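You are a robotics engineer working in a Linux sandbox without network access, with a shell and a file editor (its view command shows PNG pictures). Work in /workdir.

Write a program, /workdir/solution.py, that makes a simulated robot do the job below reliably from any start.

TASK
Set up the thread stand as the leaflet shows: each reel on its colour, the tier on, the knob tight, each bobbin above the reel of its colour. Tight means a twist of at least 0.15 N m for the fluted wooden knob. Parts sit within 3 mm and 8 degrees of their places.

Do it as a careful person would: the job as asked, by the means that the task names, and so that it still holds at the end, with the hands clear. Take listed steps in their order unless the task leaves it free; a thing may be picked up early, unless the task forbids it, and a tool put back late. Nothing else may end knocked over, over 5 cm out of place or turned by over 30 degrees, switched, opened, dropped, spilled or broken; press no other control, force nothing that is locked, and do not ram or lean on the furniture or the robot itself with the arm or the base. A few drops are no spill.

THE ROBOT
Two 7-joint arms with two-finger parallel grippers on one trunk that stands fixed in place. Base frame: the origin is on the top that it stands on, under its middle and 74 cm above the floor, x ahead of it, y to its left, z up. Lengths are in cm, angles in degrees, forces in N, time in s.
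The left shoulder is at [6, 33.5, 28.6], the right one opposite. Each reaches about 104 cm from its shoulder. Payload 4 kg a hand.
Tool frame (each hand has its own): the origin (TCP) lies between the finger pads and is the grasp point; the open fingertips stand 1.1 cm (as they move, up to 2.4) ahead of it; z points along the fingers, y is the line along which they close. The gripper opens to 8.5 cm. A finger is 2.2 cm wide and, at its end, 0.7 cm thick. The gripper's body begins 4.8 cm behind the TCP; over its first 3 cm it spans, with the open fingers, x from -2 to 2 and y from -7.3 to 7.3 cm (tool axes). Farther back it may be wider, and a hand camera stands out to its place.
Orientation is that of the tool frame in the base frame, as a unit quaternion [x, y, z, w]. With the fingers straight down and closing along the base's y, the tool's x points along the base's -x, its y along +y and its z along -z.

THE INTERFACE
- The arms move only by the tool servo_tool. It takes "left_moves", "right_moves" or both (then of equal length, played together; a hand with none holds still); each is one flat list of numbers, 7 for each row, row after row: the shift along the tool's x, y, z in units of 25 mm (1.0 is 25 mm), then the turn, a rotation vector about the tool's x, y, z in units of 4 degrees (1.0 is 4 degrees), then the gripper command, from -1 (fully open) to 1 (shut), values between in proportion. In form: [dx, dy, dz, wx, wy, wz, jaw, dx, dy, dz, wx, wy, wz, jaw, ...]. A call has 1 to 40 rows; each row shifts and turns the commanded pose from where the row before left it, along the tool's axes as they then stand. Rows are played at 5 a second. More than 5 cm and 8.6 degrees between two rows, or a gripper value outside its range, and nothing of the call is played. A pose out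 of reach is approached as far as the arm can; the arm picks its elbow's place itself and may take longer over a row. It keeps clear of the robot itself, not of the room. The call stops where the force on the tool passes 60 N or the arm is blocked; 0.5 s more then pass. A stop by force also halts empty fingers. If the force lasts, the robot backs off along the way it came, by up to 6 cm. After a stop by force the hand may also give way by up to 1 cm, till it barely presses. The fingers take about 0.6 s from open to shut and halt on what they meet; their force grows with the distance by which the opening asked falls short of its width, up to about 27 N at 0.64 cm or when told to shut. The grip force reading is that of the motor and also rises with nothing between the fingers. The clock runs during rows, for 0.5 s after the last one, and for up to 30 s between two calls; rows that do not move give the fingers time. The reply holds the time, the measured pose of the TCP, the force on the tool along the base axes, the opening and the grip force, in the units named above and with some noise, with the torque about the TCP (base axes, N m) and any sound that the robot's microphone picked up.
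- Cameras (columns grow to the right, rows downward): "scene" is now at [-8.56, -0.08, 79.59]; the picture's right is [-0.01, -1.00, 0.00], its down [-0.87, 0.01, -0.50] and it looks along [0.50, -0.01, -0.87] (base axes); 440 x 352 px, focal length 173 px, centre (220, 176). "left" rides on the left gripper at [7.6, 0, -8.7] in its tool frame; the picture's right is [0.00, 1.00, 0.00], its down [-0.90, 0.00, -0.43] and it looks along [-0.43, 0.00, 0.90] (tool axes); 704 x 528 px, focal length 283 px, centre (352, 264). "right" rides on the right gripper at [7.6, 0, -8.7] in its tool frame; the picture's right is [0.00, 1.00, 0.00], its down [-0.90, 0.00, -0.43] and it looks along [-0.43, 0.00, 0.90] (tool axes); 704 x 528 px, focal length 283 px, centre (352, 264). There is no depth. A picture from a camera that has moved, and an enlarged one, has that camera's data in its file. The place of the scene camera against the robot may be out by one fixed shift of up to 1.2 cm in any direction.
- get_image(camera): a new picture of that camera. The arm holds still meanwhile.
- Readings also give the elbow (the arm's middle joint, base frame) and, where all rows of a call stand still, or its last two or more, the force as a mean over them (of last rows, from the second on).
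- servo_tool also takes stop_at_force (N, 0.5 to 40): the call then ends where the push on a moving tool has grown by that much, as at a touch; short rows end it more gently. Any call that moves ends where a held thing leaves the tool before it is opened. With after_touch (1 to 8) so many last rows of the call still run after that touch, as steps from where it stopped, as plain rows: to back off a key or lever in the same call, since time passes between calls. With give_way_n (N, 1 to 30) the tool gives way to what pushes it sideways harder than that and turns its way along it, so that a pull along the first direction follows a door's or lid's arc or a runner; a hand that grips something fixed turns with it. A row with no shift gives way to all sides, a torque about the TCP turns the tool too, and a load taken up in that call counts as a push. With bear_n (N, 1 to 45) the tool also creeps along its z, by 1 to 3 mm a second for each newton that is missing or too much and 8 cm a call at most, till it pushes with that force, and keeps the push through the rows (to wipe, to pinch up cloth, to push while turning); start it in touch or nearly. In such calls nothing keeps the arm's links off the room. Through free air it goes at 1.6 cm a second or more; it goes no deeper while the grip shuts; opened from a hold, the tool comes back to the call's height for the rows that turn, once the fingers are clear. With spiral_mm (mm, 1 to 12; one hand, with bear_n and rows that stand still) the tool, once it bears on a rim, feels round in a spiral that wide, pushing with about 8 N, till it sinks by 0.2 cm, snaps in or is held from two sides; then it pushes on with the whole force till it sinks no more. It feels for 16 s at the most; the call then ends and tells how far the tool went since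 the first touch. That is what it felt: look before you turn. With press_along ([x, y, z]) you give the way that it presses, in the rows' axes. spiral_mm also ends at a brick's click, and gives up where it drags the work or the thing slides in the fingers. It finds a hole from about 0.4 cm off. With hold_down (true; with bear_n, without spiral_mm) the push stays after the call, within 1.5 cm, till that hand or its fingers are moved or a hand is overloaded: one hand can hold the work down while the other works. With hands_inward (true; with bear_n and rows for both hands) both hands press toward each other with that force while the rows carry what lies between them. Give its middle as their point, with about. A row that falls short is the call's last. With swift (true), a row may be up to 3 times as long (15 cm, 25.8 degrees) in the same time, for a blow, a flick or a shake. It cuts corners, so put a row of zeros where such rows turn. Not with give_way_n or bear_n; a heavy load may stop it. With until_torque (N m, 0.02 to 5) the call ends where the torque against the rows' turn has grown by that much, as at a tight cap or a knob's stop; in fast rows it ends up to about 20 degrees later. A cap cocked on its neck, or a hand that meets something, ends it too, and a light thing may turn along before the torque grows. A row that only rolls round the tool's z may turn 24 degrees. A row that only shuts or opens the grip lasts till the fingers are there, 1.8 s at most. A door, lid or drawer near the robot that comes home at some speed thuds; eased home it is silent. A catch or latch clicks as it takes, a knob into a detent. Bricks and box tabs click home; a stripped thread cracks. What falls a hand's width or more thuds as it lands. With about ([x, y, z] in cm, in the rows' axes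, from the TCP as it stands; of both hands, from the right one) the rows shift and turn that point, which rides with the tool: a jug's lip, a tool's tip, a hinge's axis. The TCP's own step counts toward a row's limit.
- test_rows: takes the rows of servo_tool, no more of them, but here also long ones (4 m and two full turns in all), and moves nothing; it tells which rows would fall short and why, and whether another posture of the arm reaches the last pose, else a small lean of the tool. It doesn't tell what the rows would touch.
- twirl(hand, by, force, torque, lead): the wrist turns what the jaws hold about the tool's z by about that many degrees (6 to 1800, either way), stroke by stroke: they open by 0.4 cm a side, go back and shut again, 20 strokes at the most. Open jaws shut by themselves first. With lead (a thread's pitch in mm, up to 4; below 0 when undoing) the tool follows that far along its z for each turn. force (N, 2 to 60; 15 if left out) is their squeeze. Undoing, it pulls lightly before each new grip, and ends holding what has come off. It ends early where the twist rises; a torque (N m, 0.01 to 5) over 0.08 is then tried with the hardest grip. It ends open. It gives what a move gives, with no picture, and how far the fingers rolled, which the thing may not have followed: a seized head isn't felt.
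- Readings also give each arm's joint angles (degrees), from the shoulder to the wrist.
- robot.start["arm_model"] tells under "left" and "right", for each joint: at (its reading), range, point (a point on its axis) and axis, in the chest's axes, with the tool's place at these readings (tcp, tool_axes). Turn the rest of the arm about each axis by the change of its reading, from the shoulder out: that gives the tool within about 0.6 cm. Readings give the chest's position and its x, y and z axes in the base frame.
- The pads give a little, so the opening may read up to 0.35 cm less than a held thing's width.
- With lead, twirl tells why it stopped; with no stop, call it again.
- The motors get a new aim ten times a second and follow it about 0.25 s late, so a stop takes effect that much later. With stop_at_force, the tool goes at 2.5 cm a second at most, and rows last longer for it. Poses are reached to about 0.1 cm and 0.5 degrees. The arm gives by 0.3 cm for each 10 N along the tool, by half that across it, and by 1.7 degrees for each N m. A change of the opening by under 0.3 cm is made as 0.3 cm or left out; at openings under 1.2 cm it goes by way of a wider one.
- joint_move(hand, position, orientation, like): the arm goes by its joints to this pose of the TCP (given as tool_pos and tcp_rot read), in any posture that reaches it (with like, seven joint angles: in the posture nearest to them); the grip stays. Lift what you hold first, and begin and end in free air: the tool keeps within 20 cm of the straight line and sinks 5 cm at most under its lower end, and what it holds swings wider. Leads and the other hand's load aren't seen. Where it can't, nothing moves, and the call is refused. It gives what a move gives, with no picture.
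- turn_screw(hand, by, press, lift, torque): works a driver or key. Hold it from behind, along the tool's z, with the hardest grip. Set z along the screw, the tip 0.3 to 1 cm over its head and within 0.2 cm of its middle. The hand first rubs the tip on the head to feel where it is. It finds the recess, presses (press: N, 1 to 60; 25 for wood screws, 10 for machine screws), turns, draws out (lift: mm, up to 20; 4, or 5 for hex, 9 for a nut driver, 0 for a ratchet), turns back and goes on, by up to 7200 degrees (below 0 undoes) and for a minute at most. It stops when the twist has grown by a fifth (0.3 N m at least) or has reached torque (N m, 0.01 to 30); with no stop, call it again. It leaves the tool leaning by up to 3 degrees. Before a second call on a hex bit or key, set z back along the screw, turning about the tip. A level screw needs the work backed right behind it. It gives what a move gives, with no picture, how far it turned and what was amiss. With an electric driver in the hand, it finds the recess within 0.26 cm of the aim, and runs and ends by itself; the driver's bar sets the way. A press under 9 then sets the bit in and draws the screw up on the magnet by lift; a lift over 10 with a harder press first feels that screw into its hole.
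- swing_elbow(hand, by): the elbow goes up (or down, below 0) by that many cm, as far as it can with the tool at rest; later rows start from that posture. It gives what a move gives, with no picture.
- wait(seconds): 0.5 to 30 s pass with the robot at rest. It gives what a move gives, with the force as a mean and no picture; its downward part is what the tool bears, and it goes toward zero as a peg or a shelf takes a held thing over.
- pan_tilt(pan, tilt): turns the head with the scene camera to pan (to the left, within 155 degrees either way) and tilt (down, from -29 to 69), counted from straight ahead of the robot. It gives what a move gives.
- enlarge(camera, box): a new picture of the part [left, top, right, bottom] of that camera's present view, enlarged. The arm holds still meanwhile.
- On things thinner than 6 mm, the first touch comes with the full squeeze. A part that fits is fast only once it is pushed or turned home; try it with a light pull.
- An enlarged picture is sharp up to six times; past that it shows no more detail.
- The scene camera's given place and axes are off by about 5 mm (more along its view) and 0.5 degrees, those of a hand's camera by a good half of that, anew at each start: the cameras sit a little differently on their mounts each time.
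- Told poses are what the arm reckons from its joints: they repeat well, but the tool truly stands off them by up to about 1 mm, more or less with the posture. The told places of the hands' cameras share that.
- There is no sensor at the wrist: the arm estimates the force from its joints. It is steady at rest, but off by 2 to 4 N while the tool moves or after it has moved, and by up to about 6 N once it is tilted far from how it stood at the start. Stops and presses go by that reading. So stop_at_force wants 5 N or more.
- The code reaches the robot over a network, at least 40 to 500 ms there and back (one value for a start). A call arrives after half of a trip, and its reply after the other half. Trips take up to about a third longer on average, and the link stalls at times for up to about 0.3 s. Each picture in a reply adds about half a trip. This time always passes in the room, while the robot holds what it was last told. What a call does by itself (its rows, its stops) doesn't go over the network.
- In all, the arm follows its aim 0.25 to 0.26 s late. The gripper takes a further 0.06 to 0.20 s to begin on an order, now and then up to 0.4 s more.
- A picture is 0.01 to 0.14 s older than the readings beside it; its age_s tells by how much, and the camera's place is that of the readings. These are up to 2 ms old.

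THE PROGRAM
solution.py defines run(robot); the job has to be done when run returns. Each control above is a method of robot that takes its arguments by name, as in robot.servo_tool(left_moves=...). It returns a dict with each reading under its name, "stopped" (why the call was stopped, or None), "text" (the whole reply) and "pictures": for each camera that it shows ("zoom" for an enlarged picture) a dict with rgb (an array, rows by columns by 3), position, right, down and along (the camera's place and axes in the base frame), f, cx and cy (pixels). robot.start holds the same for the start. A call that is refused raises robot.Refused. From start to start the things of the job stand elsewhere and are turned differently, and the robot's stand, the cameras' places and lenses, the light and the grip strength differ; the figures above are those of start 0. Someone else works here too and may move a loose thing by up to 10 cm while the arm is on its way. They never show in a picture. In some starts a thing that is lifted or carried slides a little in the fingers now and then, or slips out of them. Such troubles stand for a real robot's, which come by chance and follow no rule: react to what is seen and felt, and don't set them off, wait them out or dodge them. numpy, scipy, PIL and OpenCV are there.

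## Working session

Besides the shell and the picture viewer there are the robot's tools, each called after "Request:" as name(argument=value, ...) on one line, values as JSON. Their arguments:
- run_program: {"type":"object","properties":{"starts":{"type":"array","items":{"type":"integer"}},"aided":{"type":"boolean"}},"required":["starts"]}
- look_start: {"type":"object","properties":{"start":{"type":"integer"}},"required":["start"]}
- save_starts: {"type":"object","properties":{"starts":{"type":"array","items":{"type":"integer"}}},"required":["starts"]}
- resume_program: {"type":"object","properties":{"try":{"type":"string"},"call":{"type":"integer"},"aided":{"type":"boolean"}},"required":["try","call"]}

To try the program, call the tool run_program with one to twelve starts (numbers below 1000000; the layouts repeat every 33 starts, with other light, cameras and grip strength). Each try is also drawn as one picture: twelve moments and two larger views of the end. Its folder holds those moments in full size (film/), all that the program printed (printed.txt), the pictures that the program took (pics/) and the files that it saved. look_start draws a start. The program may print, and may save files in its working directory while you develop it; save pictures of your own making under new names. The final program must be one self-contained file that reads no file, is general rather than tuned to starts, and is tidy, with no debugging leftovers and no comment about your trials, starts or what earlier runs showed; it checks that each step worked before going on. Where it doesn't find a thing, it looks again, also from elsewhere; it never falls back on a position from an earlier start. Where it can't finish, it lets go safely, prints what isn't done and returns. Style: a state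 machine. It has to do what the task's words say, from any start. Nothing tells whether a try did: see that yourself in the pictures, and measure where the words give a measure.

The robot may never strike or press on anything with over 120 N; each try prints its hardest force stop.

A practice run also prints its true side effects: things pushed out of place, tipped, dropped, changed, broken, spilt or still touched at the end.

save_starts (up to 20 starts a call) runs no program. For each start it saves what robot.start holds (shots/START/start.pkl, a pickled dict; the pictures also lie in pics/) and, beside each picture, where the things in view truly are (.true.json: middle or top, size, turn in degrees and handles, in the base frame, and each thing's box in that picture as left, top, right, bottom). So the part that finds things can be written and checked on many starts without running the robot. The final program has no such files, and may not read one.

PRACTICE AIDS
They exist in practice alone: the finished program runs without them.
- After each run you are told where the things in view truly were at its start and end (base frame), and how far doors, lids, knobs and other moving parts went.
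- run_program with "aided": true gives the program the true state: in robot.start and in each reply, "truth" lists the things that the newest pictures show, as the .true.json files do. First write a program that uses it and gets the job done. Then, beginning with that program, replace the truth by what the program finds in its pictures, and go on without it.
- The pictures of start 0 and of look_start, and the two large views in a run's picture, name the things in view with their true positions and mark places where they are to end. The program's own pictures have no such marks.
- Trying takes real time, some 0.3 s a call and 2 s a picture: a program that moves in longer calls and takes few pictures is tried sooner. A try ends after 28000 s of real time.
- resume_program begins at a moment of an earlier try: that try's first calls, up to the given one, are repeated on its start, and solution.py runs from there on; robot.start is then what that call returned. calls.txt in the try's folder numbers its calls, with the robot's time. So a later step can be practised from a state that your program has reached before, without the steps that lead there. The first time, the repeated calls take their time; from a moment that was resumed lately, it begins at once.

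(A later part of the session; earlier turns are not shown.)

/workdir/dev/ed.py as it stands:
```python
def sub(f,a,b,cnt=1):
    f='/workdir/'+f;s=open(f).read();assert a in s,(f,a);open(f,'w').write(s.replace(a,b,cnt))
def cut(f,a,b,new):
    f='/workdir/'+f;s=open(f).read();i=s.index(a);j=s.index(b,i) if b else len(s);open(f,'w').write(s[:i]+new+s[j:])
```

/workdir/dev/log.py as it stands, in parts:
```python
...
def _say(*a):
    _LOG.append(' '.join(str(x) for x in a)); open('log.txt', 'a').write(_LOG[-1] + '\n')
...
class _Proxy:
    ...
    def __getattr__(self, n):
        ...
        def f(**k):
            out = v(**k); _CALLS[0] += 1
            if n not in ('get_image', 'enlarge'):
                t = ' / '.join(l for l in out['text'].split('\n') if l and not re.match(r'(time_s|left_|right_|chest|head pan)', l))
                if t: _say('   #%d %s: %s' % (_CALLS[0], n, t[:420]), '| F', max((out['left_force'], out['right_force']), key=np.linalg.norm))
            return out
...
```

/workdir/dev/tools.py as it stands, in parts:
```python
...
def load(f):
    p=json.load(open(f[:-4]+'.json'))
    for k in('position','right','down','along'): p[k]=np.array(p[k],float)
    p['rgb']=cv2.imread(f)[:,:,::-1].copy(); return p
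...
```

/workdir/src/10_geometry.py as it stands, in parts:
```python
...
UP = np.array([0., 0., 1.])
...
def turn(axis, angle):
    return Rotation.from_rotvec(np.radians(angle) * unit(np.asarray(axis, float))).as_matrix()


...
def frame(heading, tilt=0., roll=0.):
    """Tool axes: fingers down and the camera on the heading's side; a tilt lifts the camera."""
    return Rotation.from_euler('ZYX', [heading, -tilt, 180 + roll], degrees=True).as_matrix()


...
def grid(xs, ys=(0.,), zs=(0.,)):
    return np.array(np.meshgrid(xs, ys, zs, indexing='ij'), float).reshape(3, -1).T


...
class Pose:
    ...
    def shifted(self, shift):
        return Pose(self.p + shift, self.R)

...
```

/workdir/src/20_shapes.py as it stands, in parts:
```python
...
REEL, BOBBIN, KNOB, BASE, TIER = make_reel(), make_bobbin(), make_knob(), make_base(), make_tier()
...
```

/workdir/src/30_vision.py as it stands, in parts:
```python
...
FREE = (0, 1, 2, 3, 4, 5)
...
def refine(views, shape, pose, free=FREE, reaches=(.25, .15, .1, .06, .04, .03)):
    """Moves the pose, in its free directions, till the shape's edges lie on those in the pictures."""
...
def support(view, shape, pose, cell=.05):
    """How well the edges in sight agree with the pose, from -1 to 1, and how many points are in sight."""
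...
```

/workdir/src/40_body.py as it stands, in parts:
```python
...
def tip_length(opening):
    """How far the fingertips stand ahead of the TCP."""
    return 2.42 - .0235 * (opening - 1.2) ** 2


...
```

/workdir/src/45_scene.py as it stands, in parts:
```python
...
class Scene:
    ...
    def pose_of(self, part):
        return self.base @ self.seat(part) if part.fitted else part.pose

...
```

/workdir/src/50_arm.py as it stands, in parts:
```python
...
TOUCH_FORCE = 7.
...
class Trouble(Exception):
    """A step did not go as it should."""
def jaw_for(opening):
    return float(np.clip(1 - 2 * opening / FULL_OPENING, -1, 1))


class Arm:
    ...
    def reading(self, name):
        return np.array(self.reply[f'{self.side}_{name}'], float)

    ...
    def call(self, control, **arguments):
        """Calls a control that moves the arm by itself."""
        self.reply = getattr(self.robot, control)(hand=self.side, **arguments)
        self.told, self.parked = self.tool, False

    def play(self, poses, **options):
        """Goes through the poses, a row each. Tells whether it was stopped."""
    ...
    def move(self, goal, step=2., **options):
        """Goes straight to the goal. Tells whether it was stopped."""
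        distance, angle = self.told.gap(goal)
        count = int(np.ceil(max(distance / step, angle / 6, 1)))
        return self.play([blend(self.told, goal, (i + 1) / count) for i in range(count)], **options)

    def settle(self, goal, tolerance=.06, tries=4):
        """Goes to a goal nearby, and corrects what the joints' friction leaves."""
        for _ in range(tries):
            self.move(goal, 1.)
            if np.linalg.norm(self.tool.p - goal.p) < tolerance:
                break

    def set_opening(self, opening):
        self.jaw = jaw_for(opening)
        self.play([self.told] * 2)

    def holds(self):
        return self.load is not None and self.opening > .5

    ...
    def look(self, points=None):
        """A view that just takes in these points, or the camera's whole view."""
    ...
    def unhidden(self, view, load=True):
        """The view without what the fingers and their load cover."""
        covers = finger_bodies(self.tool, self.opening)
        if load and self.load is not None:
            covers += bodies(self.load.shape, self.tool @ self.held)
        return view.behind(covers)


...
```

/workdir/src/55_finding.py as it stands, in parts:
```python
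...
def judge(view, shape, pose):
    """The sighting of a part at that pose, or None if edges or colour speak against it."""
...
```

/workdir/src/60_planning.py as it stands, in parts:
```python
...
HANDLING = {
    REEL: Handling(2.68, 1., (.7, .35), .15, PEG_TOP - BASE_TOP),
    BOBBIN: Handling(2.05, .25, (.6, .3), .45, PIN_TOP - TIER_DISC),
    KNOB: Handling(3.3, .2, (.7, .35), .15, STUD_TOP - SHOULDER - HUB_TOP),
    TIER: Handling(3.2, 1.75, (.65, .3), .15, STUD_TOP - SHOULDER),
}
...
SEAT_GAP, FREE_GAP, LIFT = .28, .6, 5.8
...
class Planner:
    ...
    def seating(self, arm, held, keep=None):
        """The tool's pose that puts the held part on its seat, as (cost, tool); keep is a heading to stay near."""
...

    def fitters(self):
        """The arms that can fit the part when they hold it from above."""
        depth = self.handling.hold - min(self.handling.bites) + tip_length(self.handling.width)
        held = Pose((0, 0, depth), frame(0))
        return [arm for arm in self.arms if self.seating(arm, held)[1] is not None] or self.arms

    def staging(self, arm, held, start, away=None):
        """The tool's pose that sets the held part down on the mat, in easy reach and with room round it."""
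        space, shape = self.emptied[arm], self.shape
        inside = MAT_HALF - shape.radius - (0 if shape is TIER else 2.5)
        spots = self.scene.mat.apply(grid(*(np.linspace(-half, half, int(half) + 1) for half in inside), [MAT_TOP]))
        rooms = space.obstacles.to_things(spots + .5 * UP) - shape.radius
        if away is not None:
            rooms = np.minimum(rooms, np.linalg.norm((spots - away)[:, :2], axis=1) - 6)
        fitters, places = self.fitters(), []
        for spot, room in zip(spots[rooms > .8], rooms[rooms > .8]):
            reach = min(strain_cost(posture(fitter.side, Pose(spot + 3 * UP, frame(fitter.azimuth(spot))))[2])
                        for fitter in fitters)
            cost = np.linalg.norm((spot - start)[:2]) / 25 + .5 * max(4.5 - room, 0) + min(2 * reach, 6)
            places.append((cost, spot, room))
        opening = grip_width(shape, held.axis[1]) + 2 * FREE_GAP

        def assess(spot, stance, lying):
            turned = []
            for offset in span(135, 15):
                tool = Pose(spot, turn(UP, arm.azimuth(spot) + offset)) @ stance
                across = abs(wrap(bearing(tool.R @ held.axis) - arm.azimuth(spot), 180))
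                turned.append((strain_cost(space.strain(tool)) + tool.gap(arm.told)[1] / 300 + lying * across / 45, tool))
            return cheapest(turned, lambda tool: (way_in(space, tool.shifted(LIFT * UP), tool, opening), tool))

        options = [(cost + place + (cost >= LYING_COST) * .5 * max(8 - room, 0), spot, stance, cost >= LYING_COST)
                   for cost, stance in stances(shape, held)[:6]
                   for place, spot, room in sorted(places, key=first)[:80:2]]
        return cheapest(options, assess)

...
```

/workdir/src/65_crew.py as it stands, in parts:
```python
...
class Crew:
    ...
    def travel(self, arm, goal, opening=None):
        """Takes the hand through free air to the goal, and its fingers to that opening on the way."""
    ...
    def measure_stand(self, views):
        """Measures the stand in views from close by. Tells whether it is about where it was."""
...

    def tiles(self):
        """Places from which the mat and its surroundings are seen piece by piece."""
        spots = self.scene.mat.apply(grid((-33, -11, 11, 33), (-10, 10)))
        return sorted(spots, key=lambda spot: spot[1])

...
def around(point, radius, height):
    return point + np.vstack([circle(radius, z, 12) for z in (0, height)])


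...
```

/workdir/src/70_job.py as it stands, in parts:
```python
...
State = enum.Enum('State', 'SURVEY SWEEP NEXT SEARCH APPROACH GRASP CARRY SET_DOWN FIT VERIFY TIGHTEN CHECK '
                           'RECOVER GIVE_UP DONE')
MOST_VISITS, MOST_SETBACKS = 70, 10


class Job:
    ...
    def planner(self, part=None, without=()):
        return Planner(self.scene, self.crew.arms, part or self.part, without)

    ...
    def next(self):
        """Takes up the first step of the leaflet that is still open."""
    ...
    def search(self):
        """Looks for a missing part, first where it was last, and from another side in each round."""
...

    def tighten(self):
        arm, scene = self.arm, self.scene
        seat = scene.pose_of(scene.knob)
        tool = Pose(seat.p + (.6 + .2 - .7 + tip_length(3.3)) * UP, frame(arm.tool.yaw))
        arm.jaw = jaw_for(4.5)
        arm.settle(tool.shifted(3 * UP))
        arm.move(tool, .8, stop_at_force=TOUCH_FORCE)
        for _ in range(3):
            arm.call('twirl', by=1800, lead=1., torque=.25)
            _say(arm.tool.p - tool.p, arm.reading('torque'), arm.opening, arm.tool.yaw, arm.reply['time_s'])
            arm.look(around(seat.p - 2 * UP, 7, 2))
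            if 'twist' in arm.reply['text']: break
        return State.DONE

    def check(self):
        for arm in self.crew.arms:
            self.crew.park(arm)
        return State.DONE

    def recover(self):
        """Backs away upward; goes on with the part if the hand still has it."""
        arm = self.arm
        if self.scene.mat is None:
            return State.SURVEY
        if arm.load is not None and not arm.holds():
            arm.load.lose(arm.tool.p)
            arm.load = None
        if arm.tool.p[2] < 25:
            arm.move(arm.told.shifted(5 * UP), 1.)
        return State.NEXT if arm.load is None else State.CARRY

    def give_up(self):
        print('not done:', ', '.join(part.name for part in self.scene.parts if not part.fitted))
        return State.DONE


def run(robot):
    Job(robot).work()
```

```bash
cd /workdir && cat src/30_vision.py dev/lib.py dev/resume.py dev/build.py dev/ed.py
```

```text
# -------------------------------------------------------------------- vision

FREE = (0, 1, 2, 3, 4, 5)
LEVEL = (0, 1, 2, 5)
RESTING = (0, 1, 5)


class View:
    """A picture with its camera: mount is its true pose in the frame told, gain undoes its colour cast."""

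    def __init__(self, picture, mount=Pose(), gain=1.):
        axes = np.array([picture['right'], picture['down'], picture['along']], float).T
        self.told = Pose(picture['position'], Rotation.from_matrix(axes).as_matrix())
        self.camera, self.gain = self.told @ mount, gain
        self.rgb = np.asarray(picture['rgb'], np.float32)
        self.f = float(picture['f'])
        self.centre = np.array([picture['cx'], picture['cy']], float) - .5
        self.size = np.array(self.rgb.shape[1::-1])
        self.blocked = np.zeros(self.rgb.shape[:2], np.uint8)
        self.tone = np.log(self.rgb + 25)
        self.cache = {}

    def project(self, points):
        local = self.camera.local(points)
        return self.centre + self.f * local[..., :2] / np.maximum(local[..., 2:], .1)

    def ray(self, uv):
        xy = (np.asarray(uv, float) - self.centre) / self.f
        return np.concatenate([xy, np.ones_like(xy[..., :1])], -1) @ self.camera.R.T

    def at_height(self, uv, z):
        ray = self.ray(uv)
        return self.camera.p + ray * (z - self.camera.p[2]) / np.minimum(ray[..., 2:], -1e-3)

    def scale(self, point):
        """Pixels per cm at that point."""
        return self.f / max(self.camera.local(point)[2], 1.)

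    def behind(self, bodies):
        """The same view without the parts that these convex bodies, given by their corners, cover."""
        view = copy.copy(self)
        view.blocked, view.cache = self.blocked.copy(), {}
        for corners in bodies:
            corners = corners[self.camera.local(corners)[:, 2] > 1]
            if len(corners) > 2:
                hull = cv2.convexHull(np.clip(self.project(corners), -2e4, 2e4).astype(np.int32))
                cv2.fillConvexPoly(view.blocked, hull, 1)
        return view

    def shows(self, uv):
        inside = ((uv > 2) & (uv < self.size - 3)).all(-1)
        column, row = np.moveaxis(np.clip(np.rint(uv), 0, self.size - 1).astype(int), -1, 0)
        return inside & (self.blocked[row, column] == 0)

    def blurred(self, sigma):
        key = 'blur', round(2 * np.log2(sigma))
        if key not in self.cache:
            self.cache[key] = cv2.GaussianBlur(self.tone, (0, 0), 2 ** (key[1] / 2))
        return self.cache[key]

    def grain(self, cell):
        """Edge directions in cells of about that many pixels, as complex numbers of twice their angle."""
        key = 'grain', max(0, round(2 * np.log2(cell)))
        if key not in self.cache:
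            size = np.rint(self.size / 2 ** (key[1] / 2)).astype(int)
            small = cv2.resize(self.tone, tuple(size), interpolation=cv2.INTER_AREA)
            small = cv2.GaussianBlur(small, (0, 0), .6)
            gx, gy = (cv2.Sobel(small, -1, *order, scale=1 / 8) for order in ((1, 0), (0, 1)))
            xx, yy, xy = (gx * gx).sum(2), (gy * gy).sum(2), (gx * gy).sum(2)
            floor = .03 ** 2 + 2 * np.percentile(xx + yy, 25)
            directions = (xx - yy + 2j * xy) / (xx + yy + floor)
            directions[cv2.resize(self.blocked, tuple(size), interpolation=cv2.INTER_NEAREST) > 0] = 0
            directions[[0, -1]] = directions[:, [0, -1]] = 0
            self.cache[key] = directions.astype(np.complex64), size / self.size
        return self.cache[key]

    def edges_near(self, uv, normals, reach):
        """For each point the offset along its normal to the likeliest edge, and that edge's strength."""
        step = max(.5, reach / 5)
        offsets = np.arange(-8, 9) * step
        tangents = normals[:, ::-1] * [-1, 1]
        image, profile = self.blurred(max(.7, .8 * step)), 0
        for side in (-2, 0, 2):
            at = (uv + side * max(step, 1) * tangents)[:, None] + offsets[:, None] * normals[:, None]
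            at = at.astype(np.float32)
            profile = profile + cv2.remap(image, at[..., 0], at[..., 1], cv2.INTER_LINEAR,
                                          borderMode=cv2.BORDER_REPLICATE) / 3
        slope = np.linalg.norm(profile[:, 2:] - profile[:, :-2], axis=2) * max(1., .8 / step)
        before, middle, after = slope[:, :-2], slope[:, 1:-1], slope[:, 2:]
        strength = middle ** 2 / (middle ** 2 + .07 ** 2) * ((middle >= before) & (middle > after))
        best = (strength * np.sqrt(middle) * np.exp(-(offsets[2:-2] / reach) ** 2)).argmax(1)
        a, b, c, strength = (x[np.arange(len(uv)), best] for x in (before, middle, after, strength))
        return offsets[2:-2][best] + step * np.clip((a - c) / (2 * (a - 2 * b + c) - 1e-9), -.5, .5), strength

    def colours(self, points):
        uv = self.project(points)
        column, row = np.rint(uv[self.shows(uv)]).astype(int).T
        return (np.exp(self.blurred(1.)[row, column]) - 25) * self.gain


def trace(view, shape, pose):
    """The shape's visible edge points, their pixels and the edges' normals in the picture."""
    points, tangents = shape.edges(pose.local(view.camera.p))
    points = pose.apply(points)
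    uv = view.project(points)
    along = unit(view.project(points + .01 * tangents @ pose.R.T) - uv)
    return points, uv, along[:, ::-1] * [1, -1]


def match(view, shape, pose, shifts, cell, count=90):
    """For each shift of the pose, how well the picture's edges follow the shape's, from -1 to 1."""
    points, _, normals = trace(view, shape, pose)
    if not len(points):
        return np.zeros(len(shifts))
    picked = np.unique(np.linspace(0, len(points) - 1, count).astype(int))
    directions, shrink = view.grain(cell * view.scale(pose.p))
    wanted = ((normals[picked, 0] - 1j * normals[picked, 1]) ** 2).astype(np.complex64)
    local = view.camera.local(points[picked]).astype(np.float32)
    moved = (shifts @ view.camera.R).astype(np.float32)
    depth = np.maximum(local[:, 2] + moved[:, 2:], .1)
    column, row = (np.clip((local[:, k] + moved[:, k:k + 1]) / depth * np.float32(view.f * shrink[k])
                           + np.float32((view.centre[k] + .5) * shrink[k]),
                           0, directions.shape[1 - k] - 1).astype(np.int32) for k in (0, 1))
    return (directions[row, column] @ wanted).real / len(picked)


def search(views, shape, poses, shifts, cell, count=90):
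    """The best shift of each of the poses, as (score, pose), the best first."""
    found = []
    for pose in poses:
        scores = sum(match(view, shape, pose, shifts, cell, count) for view in views) / len(views)
        found.append((float(scores.max()), pose.shifted(shifts[scores.argmax()])))
    return sorted(found, key=lambda entry: -entry[0])


def sightings(view, shape, pose, reach):
    """Edge points of the shape, with the normals and offsets of the planes in which they are seen."""
    points, uv, normals = trace(view, shape, pose)
    shown = view.shows(uv)
    points, uv, normals = points[shown], uv[shown], normals[shown]
    if not len(points):
        return points, points, np.zeros(0), np.zeros(0)
    reach = max(reach * view.scale(pose.p), 1.5)
    offsets, strength = view.edges_near(uv, normals, reach)
    planes = np.column_stack([normals, -((uv - view.centre) * normals).sum(1) / view.f]) @ view.camera.R.T
    return points, planes, offsets * view.camera.local(points)[:, 2] / view.f, strength


def robust_step(slopes, offsets, strength, reach, stiffness, expected=0.):
    """The step that best explains the offsets, with little heed to stray ones, drawn to the expected step."""
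    step = np.zeros(slopes.shape[1])
    for _ in range(4):
        weighted = slopes.T * strength / (1 + ((offsets - slopes @ step) / max(reach / 3, .012)) ** 2)
        step = np.linalg.solve(weighted @ slopes + np.diag(stiffness), weighted @ offsets + stiffness * expected)
    return step


def stepped(pose, step):
    return Pose(pose.p + step[:3], Rotation.from_rotvec(step[3:]).as_matrix() @ pose.R)


def refine(views, shape, pose, free=FREE, reaches=(.25, .15, .1, .06, .04, .03)):
    """Moves the pose, in its free directions, till the shape's edges lie on those in the pictures."""
    basis = np.eye(6)[:, list(free)]
    for reach in reaches:
        points, planes, offsets, strength = map(np.concatenate, zip(
            *(sightings(view, shape, pose, reach) for view in views)))
        if strength.sum() < 6:
            break
        slopes = np.hstack([planes, np.cross(points - pose.p, planes)]) @ basis
        stiffness = 8 * reach ** 2 * np.array([1, 1, 1, 2, 2, 2]) @ basis
        pose = stepped(pose, basis @ robust_step(slopes, offsets, strength, reach, stiffness))
    return pose


def calibrate(views, base):
    """How a hand's camera sits on its mount, from several of its views of the base at rest."""
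    mount, basis = Pose(), np.eye(6)[:, RESTING]
    for reach in .6, .4, .3, .2, .12, .08, .05, .04, .03, .03:
        rows = []
        for view in views:
            camera = view.camera = view.told @ mount
            points, planes, offsets, strength = sightings(view, BASE, base, reach)
            rows.append((np.hstack([np.hstack([planes, np.cross(points - base.p, planes)]) @ basis,
                                    -planes @ view.told.R, -np.cross(points - camera.p, planes) @ view.told.R]),
                         offsets, strength))
        expected = -np.concatenate([np.zeros(3), mount.p, Rotation.from_matrix(mount.R).as_rotvec()])
        step = robust_step(*map(np.concatenate, zip(*rows)), reach, np.repeat([.1, .5, 1500], 3), expected)
        base, mount = stepped(base, basis @ step[:3]), stepped(mount, step[3:])
    for view in views:
        view.camera = view.told @ mount
    return mount, base


def support(view, shape, pose, cell=.05):
    """How well the edges in sight agree with the pose, from -1 to 1, and how many points are in sight."""
    _, uv, normals = trace(view, shape, pose)
    shown = view.shows(uv)
    if shown.sum() < .3 * len(uv) or shown.sum() < 8:
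        return 0., 0
    directions, shrink = view.grain(cell * view.scale(pose.p))
    column, row = ((uv[shown] + .5) * shrink).astype(int).T
    wanted = (normals[shown, 0] - 1j * normals[shown, 1]) ** 2
    return float((directions[row, column] * wanted).real.mean()), int(shown.sum())
"""dev helper: executes the src modules in this namespace"""
import glob,json,os,time,sys,pickle
for _f in sorted(glob.glob('/workdir/src/*.py')): exec(compile(open(_f).read(),_f,'exec'))
np.set_printoptions(precision=3,suppress=True,linewidth=200)
def pic(f):
    p=json.load(open(f[:-4]+'.json'));p['rgb']=cv2.imread(f)[:,:,::-1].copy();return p
def calpose(c): 
    return Pose(c[:3],Rotation.from_rotvec(c[3:6]).as_matrix())
def draw(view,items,scale=1):
    im=np.ascontiguousarray(np.clip(view.rgb,0,255).astype(np.uint8)[:,:,::-1])
    if scale!=1: im=cv2.resize(im,None,fx=scale,fy=scale,interpolation=cv2.INTER_CUBIC)
    for it in items:
        shape,pose=it[:2]
        _,uv,_=trace(view,shape,pose)
        for u,v in (uv+.5)*scale-.5:
            if abs(u)<5e3 and abs(v)<5e3: cv2.circle(im,(int(u*16),int(v*16)),14,(255,255,0),-1,cv2.LINE_AA,4)
        if len(it)>2:
            u,v=view.project(pose.p)*scale
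            if abs(u)<5e3 and abs(v)<5e3: cv2.putText(im,it[2],(int(u)-25,int(v)-22),0,.45,(0,255,255),1,cv2.LINE_AA)
    return im
def sheet(ims,cols,f,scale=1):
    ims=[cv2.resize(i,(int(704*scale),int(528*scale)),interpolation=cv2.INTER_AREA) for i in ims]
    while len(ims)%cols: ims.append(ims[0]*0)
    cv2.imwrite(f,np.vstack([np.hstack(ims[i:i+cols]) for i in range(0,len(ims),cols)]))
def fitdims(make,par,free,sets,reaches=(.2,.12,.08,.05,.03,.02,.02),dof=FREE,calw=1.):
    """sets: list of [views,pose,cal]; shape parameters, poses and camera mounts are fitted together"""
    par=dict(par)
    for reach in reaches:
        shape=make(**par);obs=[]
        for views,pose,cal in sets:
            o=[]
            for v in views:
                v.camera=v.told@calpose(cal)
                sh=copy.copy(shape);eye=pose.local(v.camera.p)
                sh.visible=lambda p,e:np.ones(len(p),bool)
                P,uv,n=trace(v,sh,pose);vis=shape.visible(pose.local(P),eye)&v.shows(uv)
                off,st=v.edges_near(uv,n,max(1.5,reach*v.scale(pose.p)))
                o.append((eye,uv+off[:,None]*n,n,np.sqrt(st)*vis/v.scale(pose.p)))
            obs.append(o)
        def un(x):
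            q=dict(par);q.update(zip(free,x));r=x[len(free):].reshape(-1,12);out=[]
            for (views,pose,cal),y in zip(sets,r):
                m=np.zeros(6);m[list(dof)]=1;d=y[:6]*m
                out.append([views,Pose(pose.p+d[:3],Rotation.from_rotvec(d[3:]).as_matrix()@pose.R),cal+y[6:]])
            return q,out,r
        def res(x):
            q,S,r=un(x);sh=make(**q);sh.visible=lambda p,e:np.ones(len(p),bool);out=[r[:,:6].ravel()*.01]
            for (views,pose,cal),o in zip(S,obs):
                out.append(cal/np.array([.2,.2,.4,.004,.004,.004])*.01*calw)
                for v,(eye,e,n,w) in zip(views,o):
                    v.camera=v.told@calpose(cal);P=sh.edges(eye)[0]
                    out.append(((v.project(pose.apply(P))-e)*n).sum(1)*w if len(P)==len(e) else w*0)
            return np.concatenate(out)
        r=least_squares(res,np.r_[[par[k] for k in free],np.zeros(12*len(sets))],loss='cauchy',f_scale=max(reach/4,.008),x_scale='jac',max_nfev=12)
        par,S,_=un(r.x);sets[:]=S
    for views,pose,cal in sets:
        for v in views: v.camera=v.told@calpose(cal)
        print('pose',pose.p,pose.axis,'cal',cal)
    print({k:round(float(par[k]),3) for k in free});return par
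def load_survey(d):
    D=pickle.load(open(d+'/survey.pkl','rb'));V=[]
    for t in D['tiles']:
        v=View.__new__(View);v.__dict__.update(t);v.camera=Pose(*t['camera']);v.rgb=v.rgb.astype(np.float32);v.tone=np.log(v.rgb+25);V.append(v)
    sc=Scene();P={k:Pose(*p) for k,p in D['poses'].items()}
    sc.mat,sc.leaflet,sc.base,sc.tier.pose=P['mat'],P['leaflet'],P['base'],P['tier'];sc.floor=0
    return sc,V
def truth(s):
    T={}
    for c in('scene','left','right'):
        for t in json.load(open(f'shots/{s%33}/pics/000_{c}.true.json'))['things']: T[t['name']]=t
    return T
class _R: pass
def fake():
    r=_R();r.start=pickle.load(open('/workdir/shots/0/start.pkl','rb'));return r
def surveyed(d):
    sc,V=load_survey(d)
    if sc.mat.local(sc.leaflet.p)[1]<0: sc.mat=sc.mat.turned(turn(UP,180))
    crew=Crew(fake(),sc);crew.take_stand(V[8:],sc.base)
    for a in crew.arms: a.told=PARKING[a.side];a.parked=True
    note(sc,[e for v in V[:8] for e in spot_parts(sc,v,v.at_height(v.size/2,1.),20)])
    return sc,crew,V
def restored(d,call):
    S=[s for s in pickle.load(open(d+'/saves.pkl','rb')) if s['call']<=call][-1];P=lambda t: None if t is None else Pose(*t)
    sc=Scene();crew=Crew(fake(),sc)
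    sc.mat, sc.leaflet, sc.base, sc.patches, sc.floor = P(S['mat']), P(S['leaflet']), P(S['base']), S['patches'], 0.
    for p, (pose, fitted) in zip(sc.parts, S['parts']): p.pose, p.fitted = P(pose), fitted
    for a, e in zip(crew.arms, S['arms']): a.mount, a.gain, a.jaw, a.parked, a.told = P(e['mount']), e['gain'], e['jaw'], e['parked'], P(e['told'])
    return sc,crew
def named(sc,n): return next(p for p in sc.parts if p.name==n)
def why(sc,crew,p,n=8):
    pl=Planner(sc,crew.arms,p);rows=[]
    for arm in crew.arms:
        sp=pl.emptied[arm]
        for _,R in pl.attitudes(arm):
            H=[h[1] for h in pl.holds(R)];st=sp.strain(H[0])
            if st>1.25: continue
            w=pl.handling.width+.6;tool=max(H,key=lambda t:sp.clearance(t,w))
            hs=hand_spheres(round(w,1));hs=np.column_stack([tool.apply(hs[:,:3]),hs[:,3]]);wr,el,_=posture(arm.side,tool)
            hv=Grip(arm,tool,w).hover
            rows.append((max(st-1,0)*10-min(sp.clearance(tool,w),0),arm.side[0],frame_angles(R).round()[:2],'strain %.2f hand %.2f arm %.2f hover %.2f %.2f stances %d'%(st,sp.obstacles.clearance(hs),sp.obstacles.to_leaflet(arm_points(arm.side,wr,el)).min()-5.5,sp.clearance(hv,w),sp.strain(hv),len(stances(p.shape,tool.inverse()@p.pose)))))
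    print(p.name,p.pose.p,p.pose.axis)
    for r in sorted(rows,key=lambda r:r[0])[:n]: print('  ',*r[1:])
"""resume.py <run dir> <call>: builds solution.py so that it goes on from the last saved NEXT at or before that call"""
import sys,pickle,subprocess
S=[s for s in pickle.load(open(sys.argv[1]+'/saves.pkl','rb')) if s['call']<=int(sys.argv[2])][-1]
open('/tmp/res.py','w').write('RESUME = _pk.loads(%r)\n'%pickle.dumps(S))
subprocess.run(['python','/workdir/dev/build.py','/workdir/dev/log.py','/tmp/res.py']+sys.argv[3:]);print('call',S['call'])
import glob,sys
extra=sys.argv[1:]
s='\n\n'.join(open(f).read() for f in sorted(glob.glob('/workdir/src/*.py'))+extra)
open('/workdir/solution.py','w').write(s)
compile(s,'solution.py','exec');print(len(s.splitlines()),'lines')
def sub(f,a,b,cnt=1):
    f='/workdir/'+f;s=open(f).read();assert a in s,(f,a);open(f,'w').write(s.replace(a,b,cnt))
def cut(f,a,b,new):
    f='/workdir/'+f;s=open(f).read();i=s.index(a);j=s.index(b,i) if b else len(s);open(f,'w').write(s[:i]+new+s[j:])
```

```bash
cd /workdir && ls runs/015_start16 runs/015_start16/pics runs/015_start16/film; cat runs/015_start16/printed.txt; tail -15 runs/015_start16/calls.txt | cut -c1-300; tail -60 runs/014_start16/log.txt | cut -c1-260
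```

```text
runs/015_start16:
calls.txt
film
film.png
log.txt
pics
printed.txt
saves.pkl
solution.py

runs/015_start16/film:
00_0s.png
01_31s.png
02_62s.png
03_87s.png
04_118s.png
05_149s.png
06_195s.png
07_245s.png
08_303s.png
09_356s.png
10_440s.png
11_639s.png

runs/015_start16/pics:
316_zoom.json
316_zoom.png
318_left.json
318_left.png
319_right.json
319_right.png
324_zoom.json
324_zoom.png
327_zoom.json
327_zoom.png
330_zoom.json
330_zoom.png
fitted 10 tight False calls 288 setbacks 0
274 451.7 s servo_tool
275 452.9 s servo_tool
276 454.6 s servo_tool
277 454.7 s enlarge
278 456.4 s servo_tool
279 456.5 s get_image
280 456.6 s get_image
281 458.0 s servo_tool
282 459.8 s servo_tool
283 525.5 s twirl
284 525.6 s enlarge
285 585.5 s twirl
286 585.6 s enlarge
287 638.8 s twirl
288 638.9 s enlarge
   held 0.89 [-0.28  0.05  2.22] [-0.79 -0.    0.61] w 2.72
#209 APPROACH purple reel
   grip 0.43 right [115.  -0.   0.] [ 0.   -0.    2.67] open 3.88 part [59.65 -8.    3.3 ] lean 0 az 0
   grip 0.23 right [115.  -0.   0.] [0.   0.   2.67] open 3.88 part [59.66 -8.01  3.3 ] lean 0 az -90
#211 GRASP purple reel
   width 2.64
#215 CARRY purple reel
   held 0.74 [-0.03  0.06  2.58] [ 0.   -0.01 -1.  ] w 2.64
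#217 FIT purple reel
   held 0.73 [-0.05  0.08  2.61] [ 0.02 -0.   -1.  ] w 2.64
   stand 0.90 [49.31  8.93  1.21] 0.1
   insert True off [-0.02  0.02 -0.06] [22.8  1.1  0.2]
#224 VERIFY purple reel
   stand 0.90 [49.32  8.97  1.23] 0.1
   seated 0.89 purple [0.06 0.04 0.  ]
#225 APPROACH blue reel
   grip 0.27 right [19. -0.  0.] [ 0.   -0.    2.67] open 3.88 part [ 54.27 -16.43   3.3 ] lean 0 az -90
   grip 0.27 right [19. -0.  0.] [ 0.   -0.    2.67] open 3.88 part [ 54.36 -16.56   3.3 ] lean 0 az -90
#227 GRASP blue reel
   width 2.72
#231 CARRY blue reel
   held 0.82 [0.11 0.05 2.58] [-0.    0.01 -1.  ] w 2.72
#233 FIT blue reel
   held 0.80 [0.08 0.06 2.65] [ 0.    0.01 -1.  ] w 2.72
   stand 0.88 [49.33  8.97  1.21] 0.1
   insert True off [-0.    0.01 -0.02] [22.3  0.3 -0.8]
#240 VERIFY blue reel
   stand 0.89 [49.35  8.95  1.11] -0.1
   seated 0.84 blue [ 0.02 -0.    0.  ]
#241 APPROACH tier
   grip 0.57 left [41. -0.  0.] [-0.   -0.    3.43] open 4.40 part [43.25 30.67  1.1 ] lean 0 az 0
   tier 0.89 [43.17 30.67  1.1 ] 80.8
   grip 0.21 left [41. -0.  0.] [0.02 0.   3.43] open 4.40 part [43.18 30.67  1.06] lean 1 az -145
#244 GRASP tier
   width 3.16
#248 CARRY tier
   tier 0.81 [43.29 30.68  3.59] 80.9
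   held 0.81 [0.09 0.02 3.31] [-0. -0. -1.] w 3.16
#250 FIT tier
   tier 0.77 [44.78  3.6  13.72] 89.8
   held 0.77 [0.06 0.06 3.29] [ 0. -0. -1.] w 3.16
   stand 0.88 [49.24  9.    1.11] 0.1
   insert True off [ 0.   -0.04 -0.03] [49.8  0.1  0.1]
#260 VERIFY tier
   stand 0.86 [49.26  8.98  1.04] -0.2
#261 APPROACH knob
   grip 0.10 left [13. -0.  0.] [ 0.   -0.    1.82] open 4.50 part [41.76 -4.99  2.5 ] lean 0 az -90
   grip 0.01 left [13. -0.  0.] [ 0.   -0.    1.82] open 4.50 part [41.71 -4.91  2.5 ] lean 0 az -90
#263 GRASP knob
   width 3.24
#267 CARRY knob
   held 0.76 [0.06 0.02 1.83] [-0.01 -0.   -1.  ] w 3.24
#269 FIT knob
   held 0.73 [-0.04  0.01  1.89] [ 0.01  0.   -1.  ] w 3.24
   stand 0.80 [49.22  9.03  1.04] -0.1
   #274 servo_tool:  | F [-0.7, -0.3, 0.1] [0.7, 0.5, -0.5]
   insert True off [-0.    0.04  1.11] [11.3  0.8 -0.1]
#276 VERIFY knob
   stand 0.80 [49.24  9.03  0.97] -0.2
#277 TIGHTEN knob
```

View /workdir/runs/015_start16/film.png

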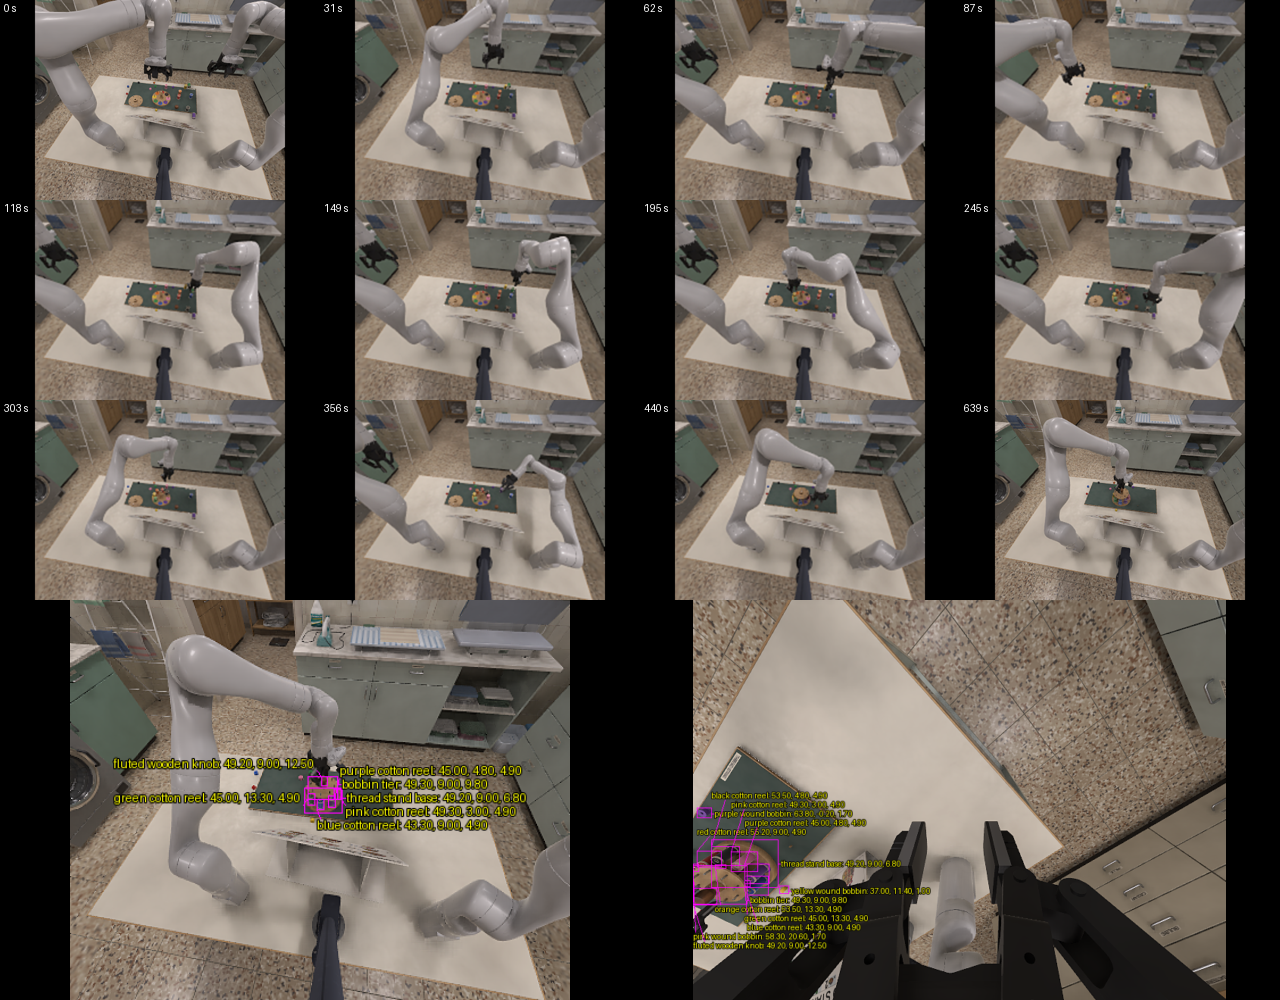

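```bash
cd /workdir && python -c "
import pickle
s=pickle.load(open('shots/0/start.pkl','rb'))
m=s['arm_model']['left']
print(m.keys() if isinstance(m,dict) else type(m))
print(m)
print([k for k in s])
"; cat shots/16/pics/000_scene.true.json | head -c 1500
```

```text
dict_keys(['at', 'range', 'point', 'axis', 'slides', 'tcp', 'tool_axes'])
{'at': [-3.29, 12.88, -32.35, 82.4, 6.85, 86.8, 151.16], 'range': [[-175.0, 175.0], [-126.0, 126.0], [-175.0, 175.0], [2.0, 145.0], [-175.0, 175.0], [-117.0, 117.0], [-175.0, 175.0]], 'point': [[6.0, 33.0, -12.83], [5.97, 33.54, 0.0], [10.61, 34.44, 20.51], [14.99, 34.15, 41.1], [32.92, 23.57, 39.97], [42.18, 18.46, 39.36], [42.15, 18.46, 22.62]], 'axis': [[0.0, 0.0, -1.0], [-0.0574, 0.9984, 0.0], [0.2225, 0.0128, 0.9749], [0.4724, 0.8733, -0.1193], [0.8748, -0.4811, -0.0576], [0.4819, 0.8763, -0.0001], [-0.0017, 0.0008, -1.0]], 'slides': [False, False, False, False, False, False, False], 'tcp': [42.12, 18.47, 8.41], 'tool_axes': [[-1.0, -0.0006, 0.0017], [-0.0006, 1.0, 0.0008], [-0.0017, 0.0008, -1.0]]}
['stopped', 'text', 'time_s', 'left_tool_pos', 'left_tcp_rot', 'left_force', 'left_torque', 'left_gripper_width', 'left_finger_force', 'left_joint angles', 'left_elbow', 'right_tool_pos', 'right_tcp_rot', 'right_force', 'right_torque', 'right_gripper_width', 'right_finger_force', 'right_joint angles', 'right_elbow', 'chest position', 'chest axes', 'head pan, tilt', 'pictures', 'arm_model']
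{"time_s": 0.0, "things": [{"name": "thread stand base", "centre": [49.2, 9.0, 6.8], "size": [16.6, 16.6, 11.3], "yaw": 90.0, "tilt": 0, "foot_top_z": [1.1, 12.4], "box": [206, 158, 239, 187]}, {"name": "bobbin tier", "centre": [43.2, 30.7, 2.4], "size": [12.4, 12.4, 2.5], "yaw": -99.0, "tilt": 0, "foot_top_z": [1.1, 3.6], "box": [165, 168, 190, 189]}, {"name": "red cotton reel", "centre": [51.7, -6.0, 3.3], "size": [2.7, 2.6, 4.4], "yaw": 90.0, "tilt": 0, "foot_top_z": [1.1, 5.5], "box": [250, 166, 256, 175]}, {"name": "red wound bobbin", "centre": [50.0, 41.0, 1.1], "size": [2.1, 2.0, 1.2], "yaw": 33.0, "tilt": 39, "foot_top_z": [-0.3, 2.4]}, {"name": "orange cotton reel", "centre": [56.8, -6.7, 3.3], "size": [2.7, 2.6, 4.4], "yaw": 10.0, "tilt": 0, "foot_top_z": [1.1, 5.5], "box": [252, 158, 258, 167]}, {"name": "orange wound bobbin", "centre": [67.4, 18.8, 1.0], "size": [2.1, 2.0, 1.2], "yaw": -97.0, "tilt": 90, "foot_top_z": [-0.3, 2.3]}, {"name": "yellow cotton reel", "centre": [64.5, -11.6, 3.3], "size": [2.7, 2.6, 4.4], "yaw": -153.0, "tilt": 0, "foot_top_z": [1.1, 5.5], "box": [262, 148, 268, 157]}, {"name": "yellow wound bobbin", "centre": [37.0, 11.4, 1.0], "size": [2.1, 2.0, 1.2], "yaw": 88.0, "tilt": 90, "foot_top_z": [-0.3, 2.3]}, {"name": "green cotton reel", "centre": [68.7, -15.3, 1.3], "size": [2.7, 2.6, 4.4], "yaw": -87.0, "tilt": 90, "foot_top_z": [0.0, 2.6], "box": [269, 146, 274, 155]}, {"name": "green wound bobbin", "centre": [62.3, 16.6, 1.7], "size": 
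```

```bash
cd /workdir && cat > /tmp/e.py <<'EOF'
exec(open('/workdir/dev/ed.py').read())
sub('src/50_arm.py','''    def holds(self):''','''    def roll(self, angle, step=7.5, **options):
        """Turns the tool about its own z."""
        shares = np.linspace(0, 1, int(abs(angle) / step) + 2)[1:]
        return self.play([self.told @ Pose(R=turn(UP, share * angle)) for share in shares], **options)

    def holds(self):''')
sub('src/60_planning.py','''    def fitters(self):
        """The arms that can fit the part when they hold it from above."""
        depth = self.handling.hold - min(self.handling.bites) + tip_length(self.handling.width)
        held = Pose((0, 0, depth), frame(0))
        return [arm for arm in self.arms if self.seating(arm, held)[1] is not None] or self.arms
''','''    def from_above(self, bite):
        """For each arm that can, how it holds the part on its seat from above, as (cost, arm, tool)."""
        held = Pose((0, 0, self.handling.hold - bite + tip_length(self.handling.width)), frame(0))
        seatings = [(arm, *self.seating(arm, held)) for arm in self.arms]
        return [(cost + arm.parked, arm, tool) for arm, cost, tool in seatings if tool is not None]
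''')
sub('src/60_planning.py','''        fitters, places = self.fitters(), []''','''        fitters, places = [fitter for _, fitter, _ in self.from_above(min(self.handling.bites))] or self.arms, []''')
cut('src/70_job.py','    def tighten(self):','    def check(self):','''    def tighten(self):
        """Screws the knob down, stroke by stroke, till the twist has risen; then tries the twist."""
        scene, crew = self.scene, self.crew
        ways = self.planner().from_above(.8)
        if not ways:
            raise Trouble('no hand gets at the knob')
        _, arm, tool = min(ways, key=first)
        self.arm, opening = arm, HANDLING[KNOB].width + 2 * FREE_GAP
        crew.travel(arm, tool.shifted(5 * UP), opening)
        rise = crew.knob_rise(arm)
        tool = self.planner().from_above(.8)
        tool = next(t for _, a, t in tool if a is arm).shifted(rise * UP)
        arm.settle(tool.shifted(3 * UP))
        if arm.move(tool, .8, stop_at_force=TOUCH_FORCE):
            raise Trouble('the fingers met something on their way to the knob')
        wrist = arm.reading('joint angles')[-1]
        for _ in range(6):
            arm.call('twirl', by=1800, lead=KNOB_PITCH, torque=TWIST)
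            if 'twist' in arm.reply['text']:
                break
        arm.jaw = jaw_for(opening)
        arm.move(arm.told.shifted(3 * UP), 1.)
        arm.roll(wrist - arm.reading('joint angles')[-1])
        rise = crew.knob_rise(arm)
        arm.settle(tool.shifted(3 * UP))
        tool = next(t for _, a, t in self.planner().from_above(.8) if a is arm)
        arm.move(tool, .8, stop_at_force=TOUCH_FORCE)
        _say('open', arm.reading('torque'), arm.reading('force'))
        arm.set_opening(0.)
        arm.play([arm.told] * 3)
        _say('shut', arm.reading('torque'), arm.reading('force'), arm.opening)
        for k in range(10):
            arm.roll(1., 1.)
            arm.play([arm.told] * 3)
            _say(k, np.round(arm.reading('torque'), 3).tolist(), arm.reading('force'), '%.2f %.2f' % (arm.tool.yaw, arm.told.yaw), arm.opening)
            if abs(arm.reading('torque')[2]) > .4: break
        arm.set_opening(opening)
        _say('open', arm.reading('torque'), arm.reading('force'))
        arm.move(arm.told.shifted(5 * UP), 1.)
        crew.knob_rise(arm)
        self.tight = True
        return State.NEXT

''')
sub('src/70_job.py','MOST_VISITS, MOST_SETBACKS = 70, 10','MOST_VISITS, MOST_SETBACKS = 70, 10\nKNOB_PITCH, TWIST = 1., .25')
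sub('src/65_crew.py','''    def tiles(self):''','''    def knob_rise(self, arm):
        """How far the knob stands over its seat, seen from above it."""
        scene = self.scene
        view = arm.unhidden(arm.look(around(scene.pose_of(scene.knob).p - 2.5 * UP, 7.5, 5)))
        if not self.measure_stand([view]):
            raise Trouble('the stand is not where it was')
        seat = scene.pose_of(scene.knob)
        _, pose = search([view], KNOB, [seat], grid([0], [0], np.arange(-.5, 1.6, .05)), .06)[0]
        _say('knob', support(view, KNOB, pose), pose.p - seat.p)
        p = refine([view], KNOB, pose, FREE); _say('  free', support(view, KNOB, p), p.p - seat.p, p.lean, judge(view, KNOB, p) is not None)
        return pose.p[2] - seat.p[2]

    def tiles(self):''')
sub('dev/log.py',"if t: _say(","if t.strip() or out['stopped']: _say(")
EOF
python /tmp/e.py && python dev/resume.py runs/014_start16 277
```

```text
2020 lines
call 277
```

Request:
resume_program(try="014_start16", call=277)

```text
start 16: the program ran to its end; ended at 1330 s after 397 calls; force stops 0; side effects: none; picture: runs/016_start16/film.png
truly, at the start (base frame, cm): thread stand base middle [49.2, 9.0, 6.8], turned 90.0 degrees; bobbin tier middle [43.2, 30.7, 2.4], turned -99.0 degrees; red cotton reel middle [51.7, -6.0, 3.3], turned 90.0 degrees; red wound bobbin middle [50.0, 41.0, 1.1], turned 33.0 degrees; orange cotton reel middle [56.8, -6.7, 3.3], turned 10.0 degrees; orange wound bobbin middle [67.4, 18.8, 1.0], turned -97.0 degrees; yellow cotton reel middle [64.5, -11.6, 3.3], turned -153.0 degrees; yellow wound bobbin middle [37.0, 11.4, 1.0], turned 88.0 degrees; green cotton reel middle [68.7, -15.3, 1.3], turned -87.0 degrees; green wound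 bobbin middle [62.3, 16.6, 1.7], turned -7.0 degrees; blue cotton reel middle [54.3, -16.5, 3.3], turned -67.0 degrees; blue wound bobbin middle [59.1, 43.1, 0.6], turned 82.0 degrees; purple cotton reel middle [36.1, -19.1, 1.3], turned -91.0 degrees; purple wound bobbin middle [63.8, -0.2, 1.7], turned -99.0 degrees; pink cotton reel middle [62.1, 6.3, 3.3], turned 116.0 degrees; pink wound bobbin middle [58.3, 20.6, 1.7], turned 60.0 degrees
truly, at the end (base frame, cm): thread stand base middle [48.2, 8.3, 6.8], turned 81.0 degrees; bobbin tier middle [48.2, 8.2, 9.8], turned -100.0 degrees; red cotton reel middle [54.1, 7.2, 4.9], turned 41.0 degrees; red wound bobbin middle [53.0, 7.4, 9.8], turned -88.0 degrees; orange cotton reel middle [53.1, 11.7, 4.9], turned -22.0 degrees; orange wound bobbin middle [52.2, 11.0, 9.8], turned -7.0 degrees; yellow cotton reel middle [49.2, 14.1, 4.9], turned -75.0 degrees; yellow wound bobbin middle [49.0, 13.0, 9.8], turned 40.0 degrees; green cotton reel middle [44.7, 13.1, 4.9], turned -144.0 degrees; green wound bobbin middle [45.4, 12.2, 9.8], turned -30.0 degrees; blue cotton reel middle [42.2, 9.2, 4.9], turned -74.0 degrees; blue wound bobbin middle [43.3, 9.1, 9.8], turned 50.0 degrees; purple cotton reel middle [43.3, 4.7, 4.9], turned -96.0 degrees; purple wound bobbin middle [44.2, 5.4, 9.8], turned -156.0 degrees; pink cotton reel middle [47.2, 2.3, 4.9], turned 102.0 degrees; pink wound bobbin middle [47.4, 3.4, 9.8], turned 134.0 degrees
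SET_DOWN: the blue bobbin met something on its way down
FIT: the blue bobbin has slipped out of the fingers
fitted 18 tight True calls 674 setbacks 2
```

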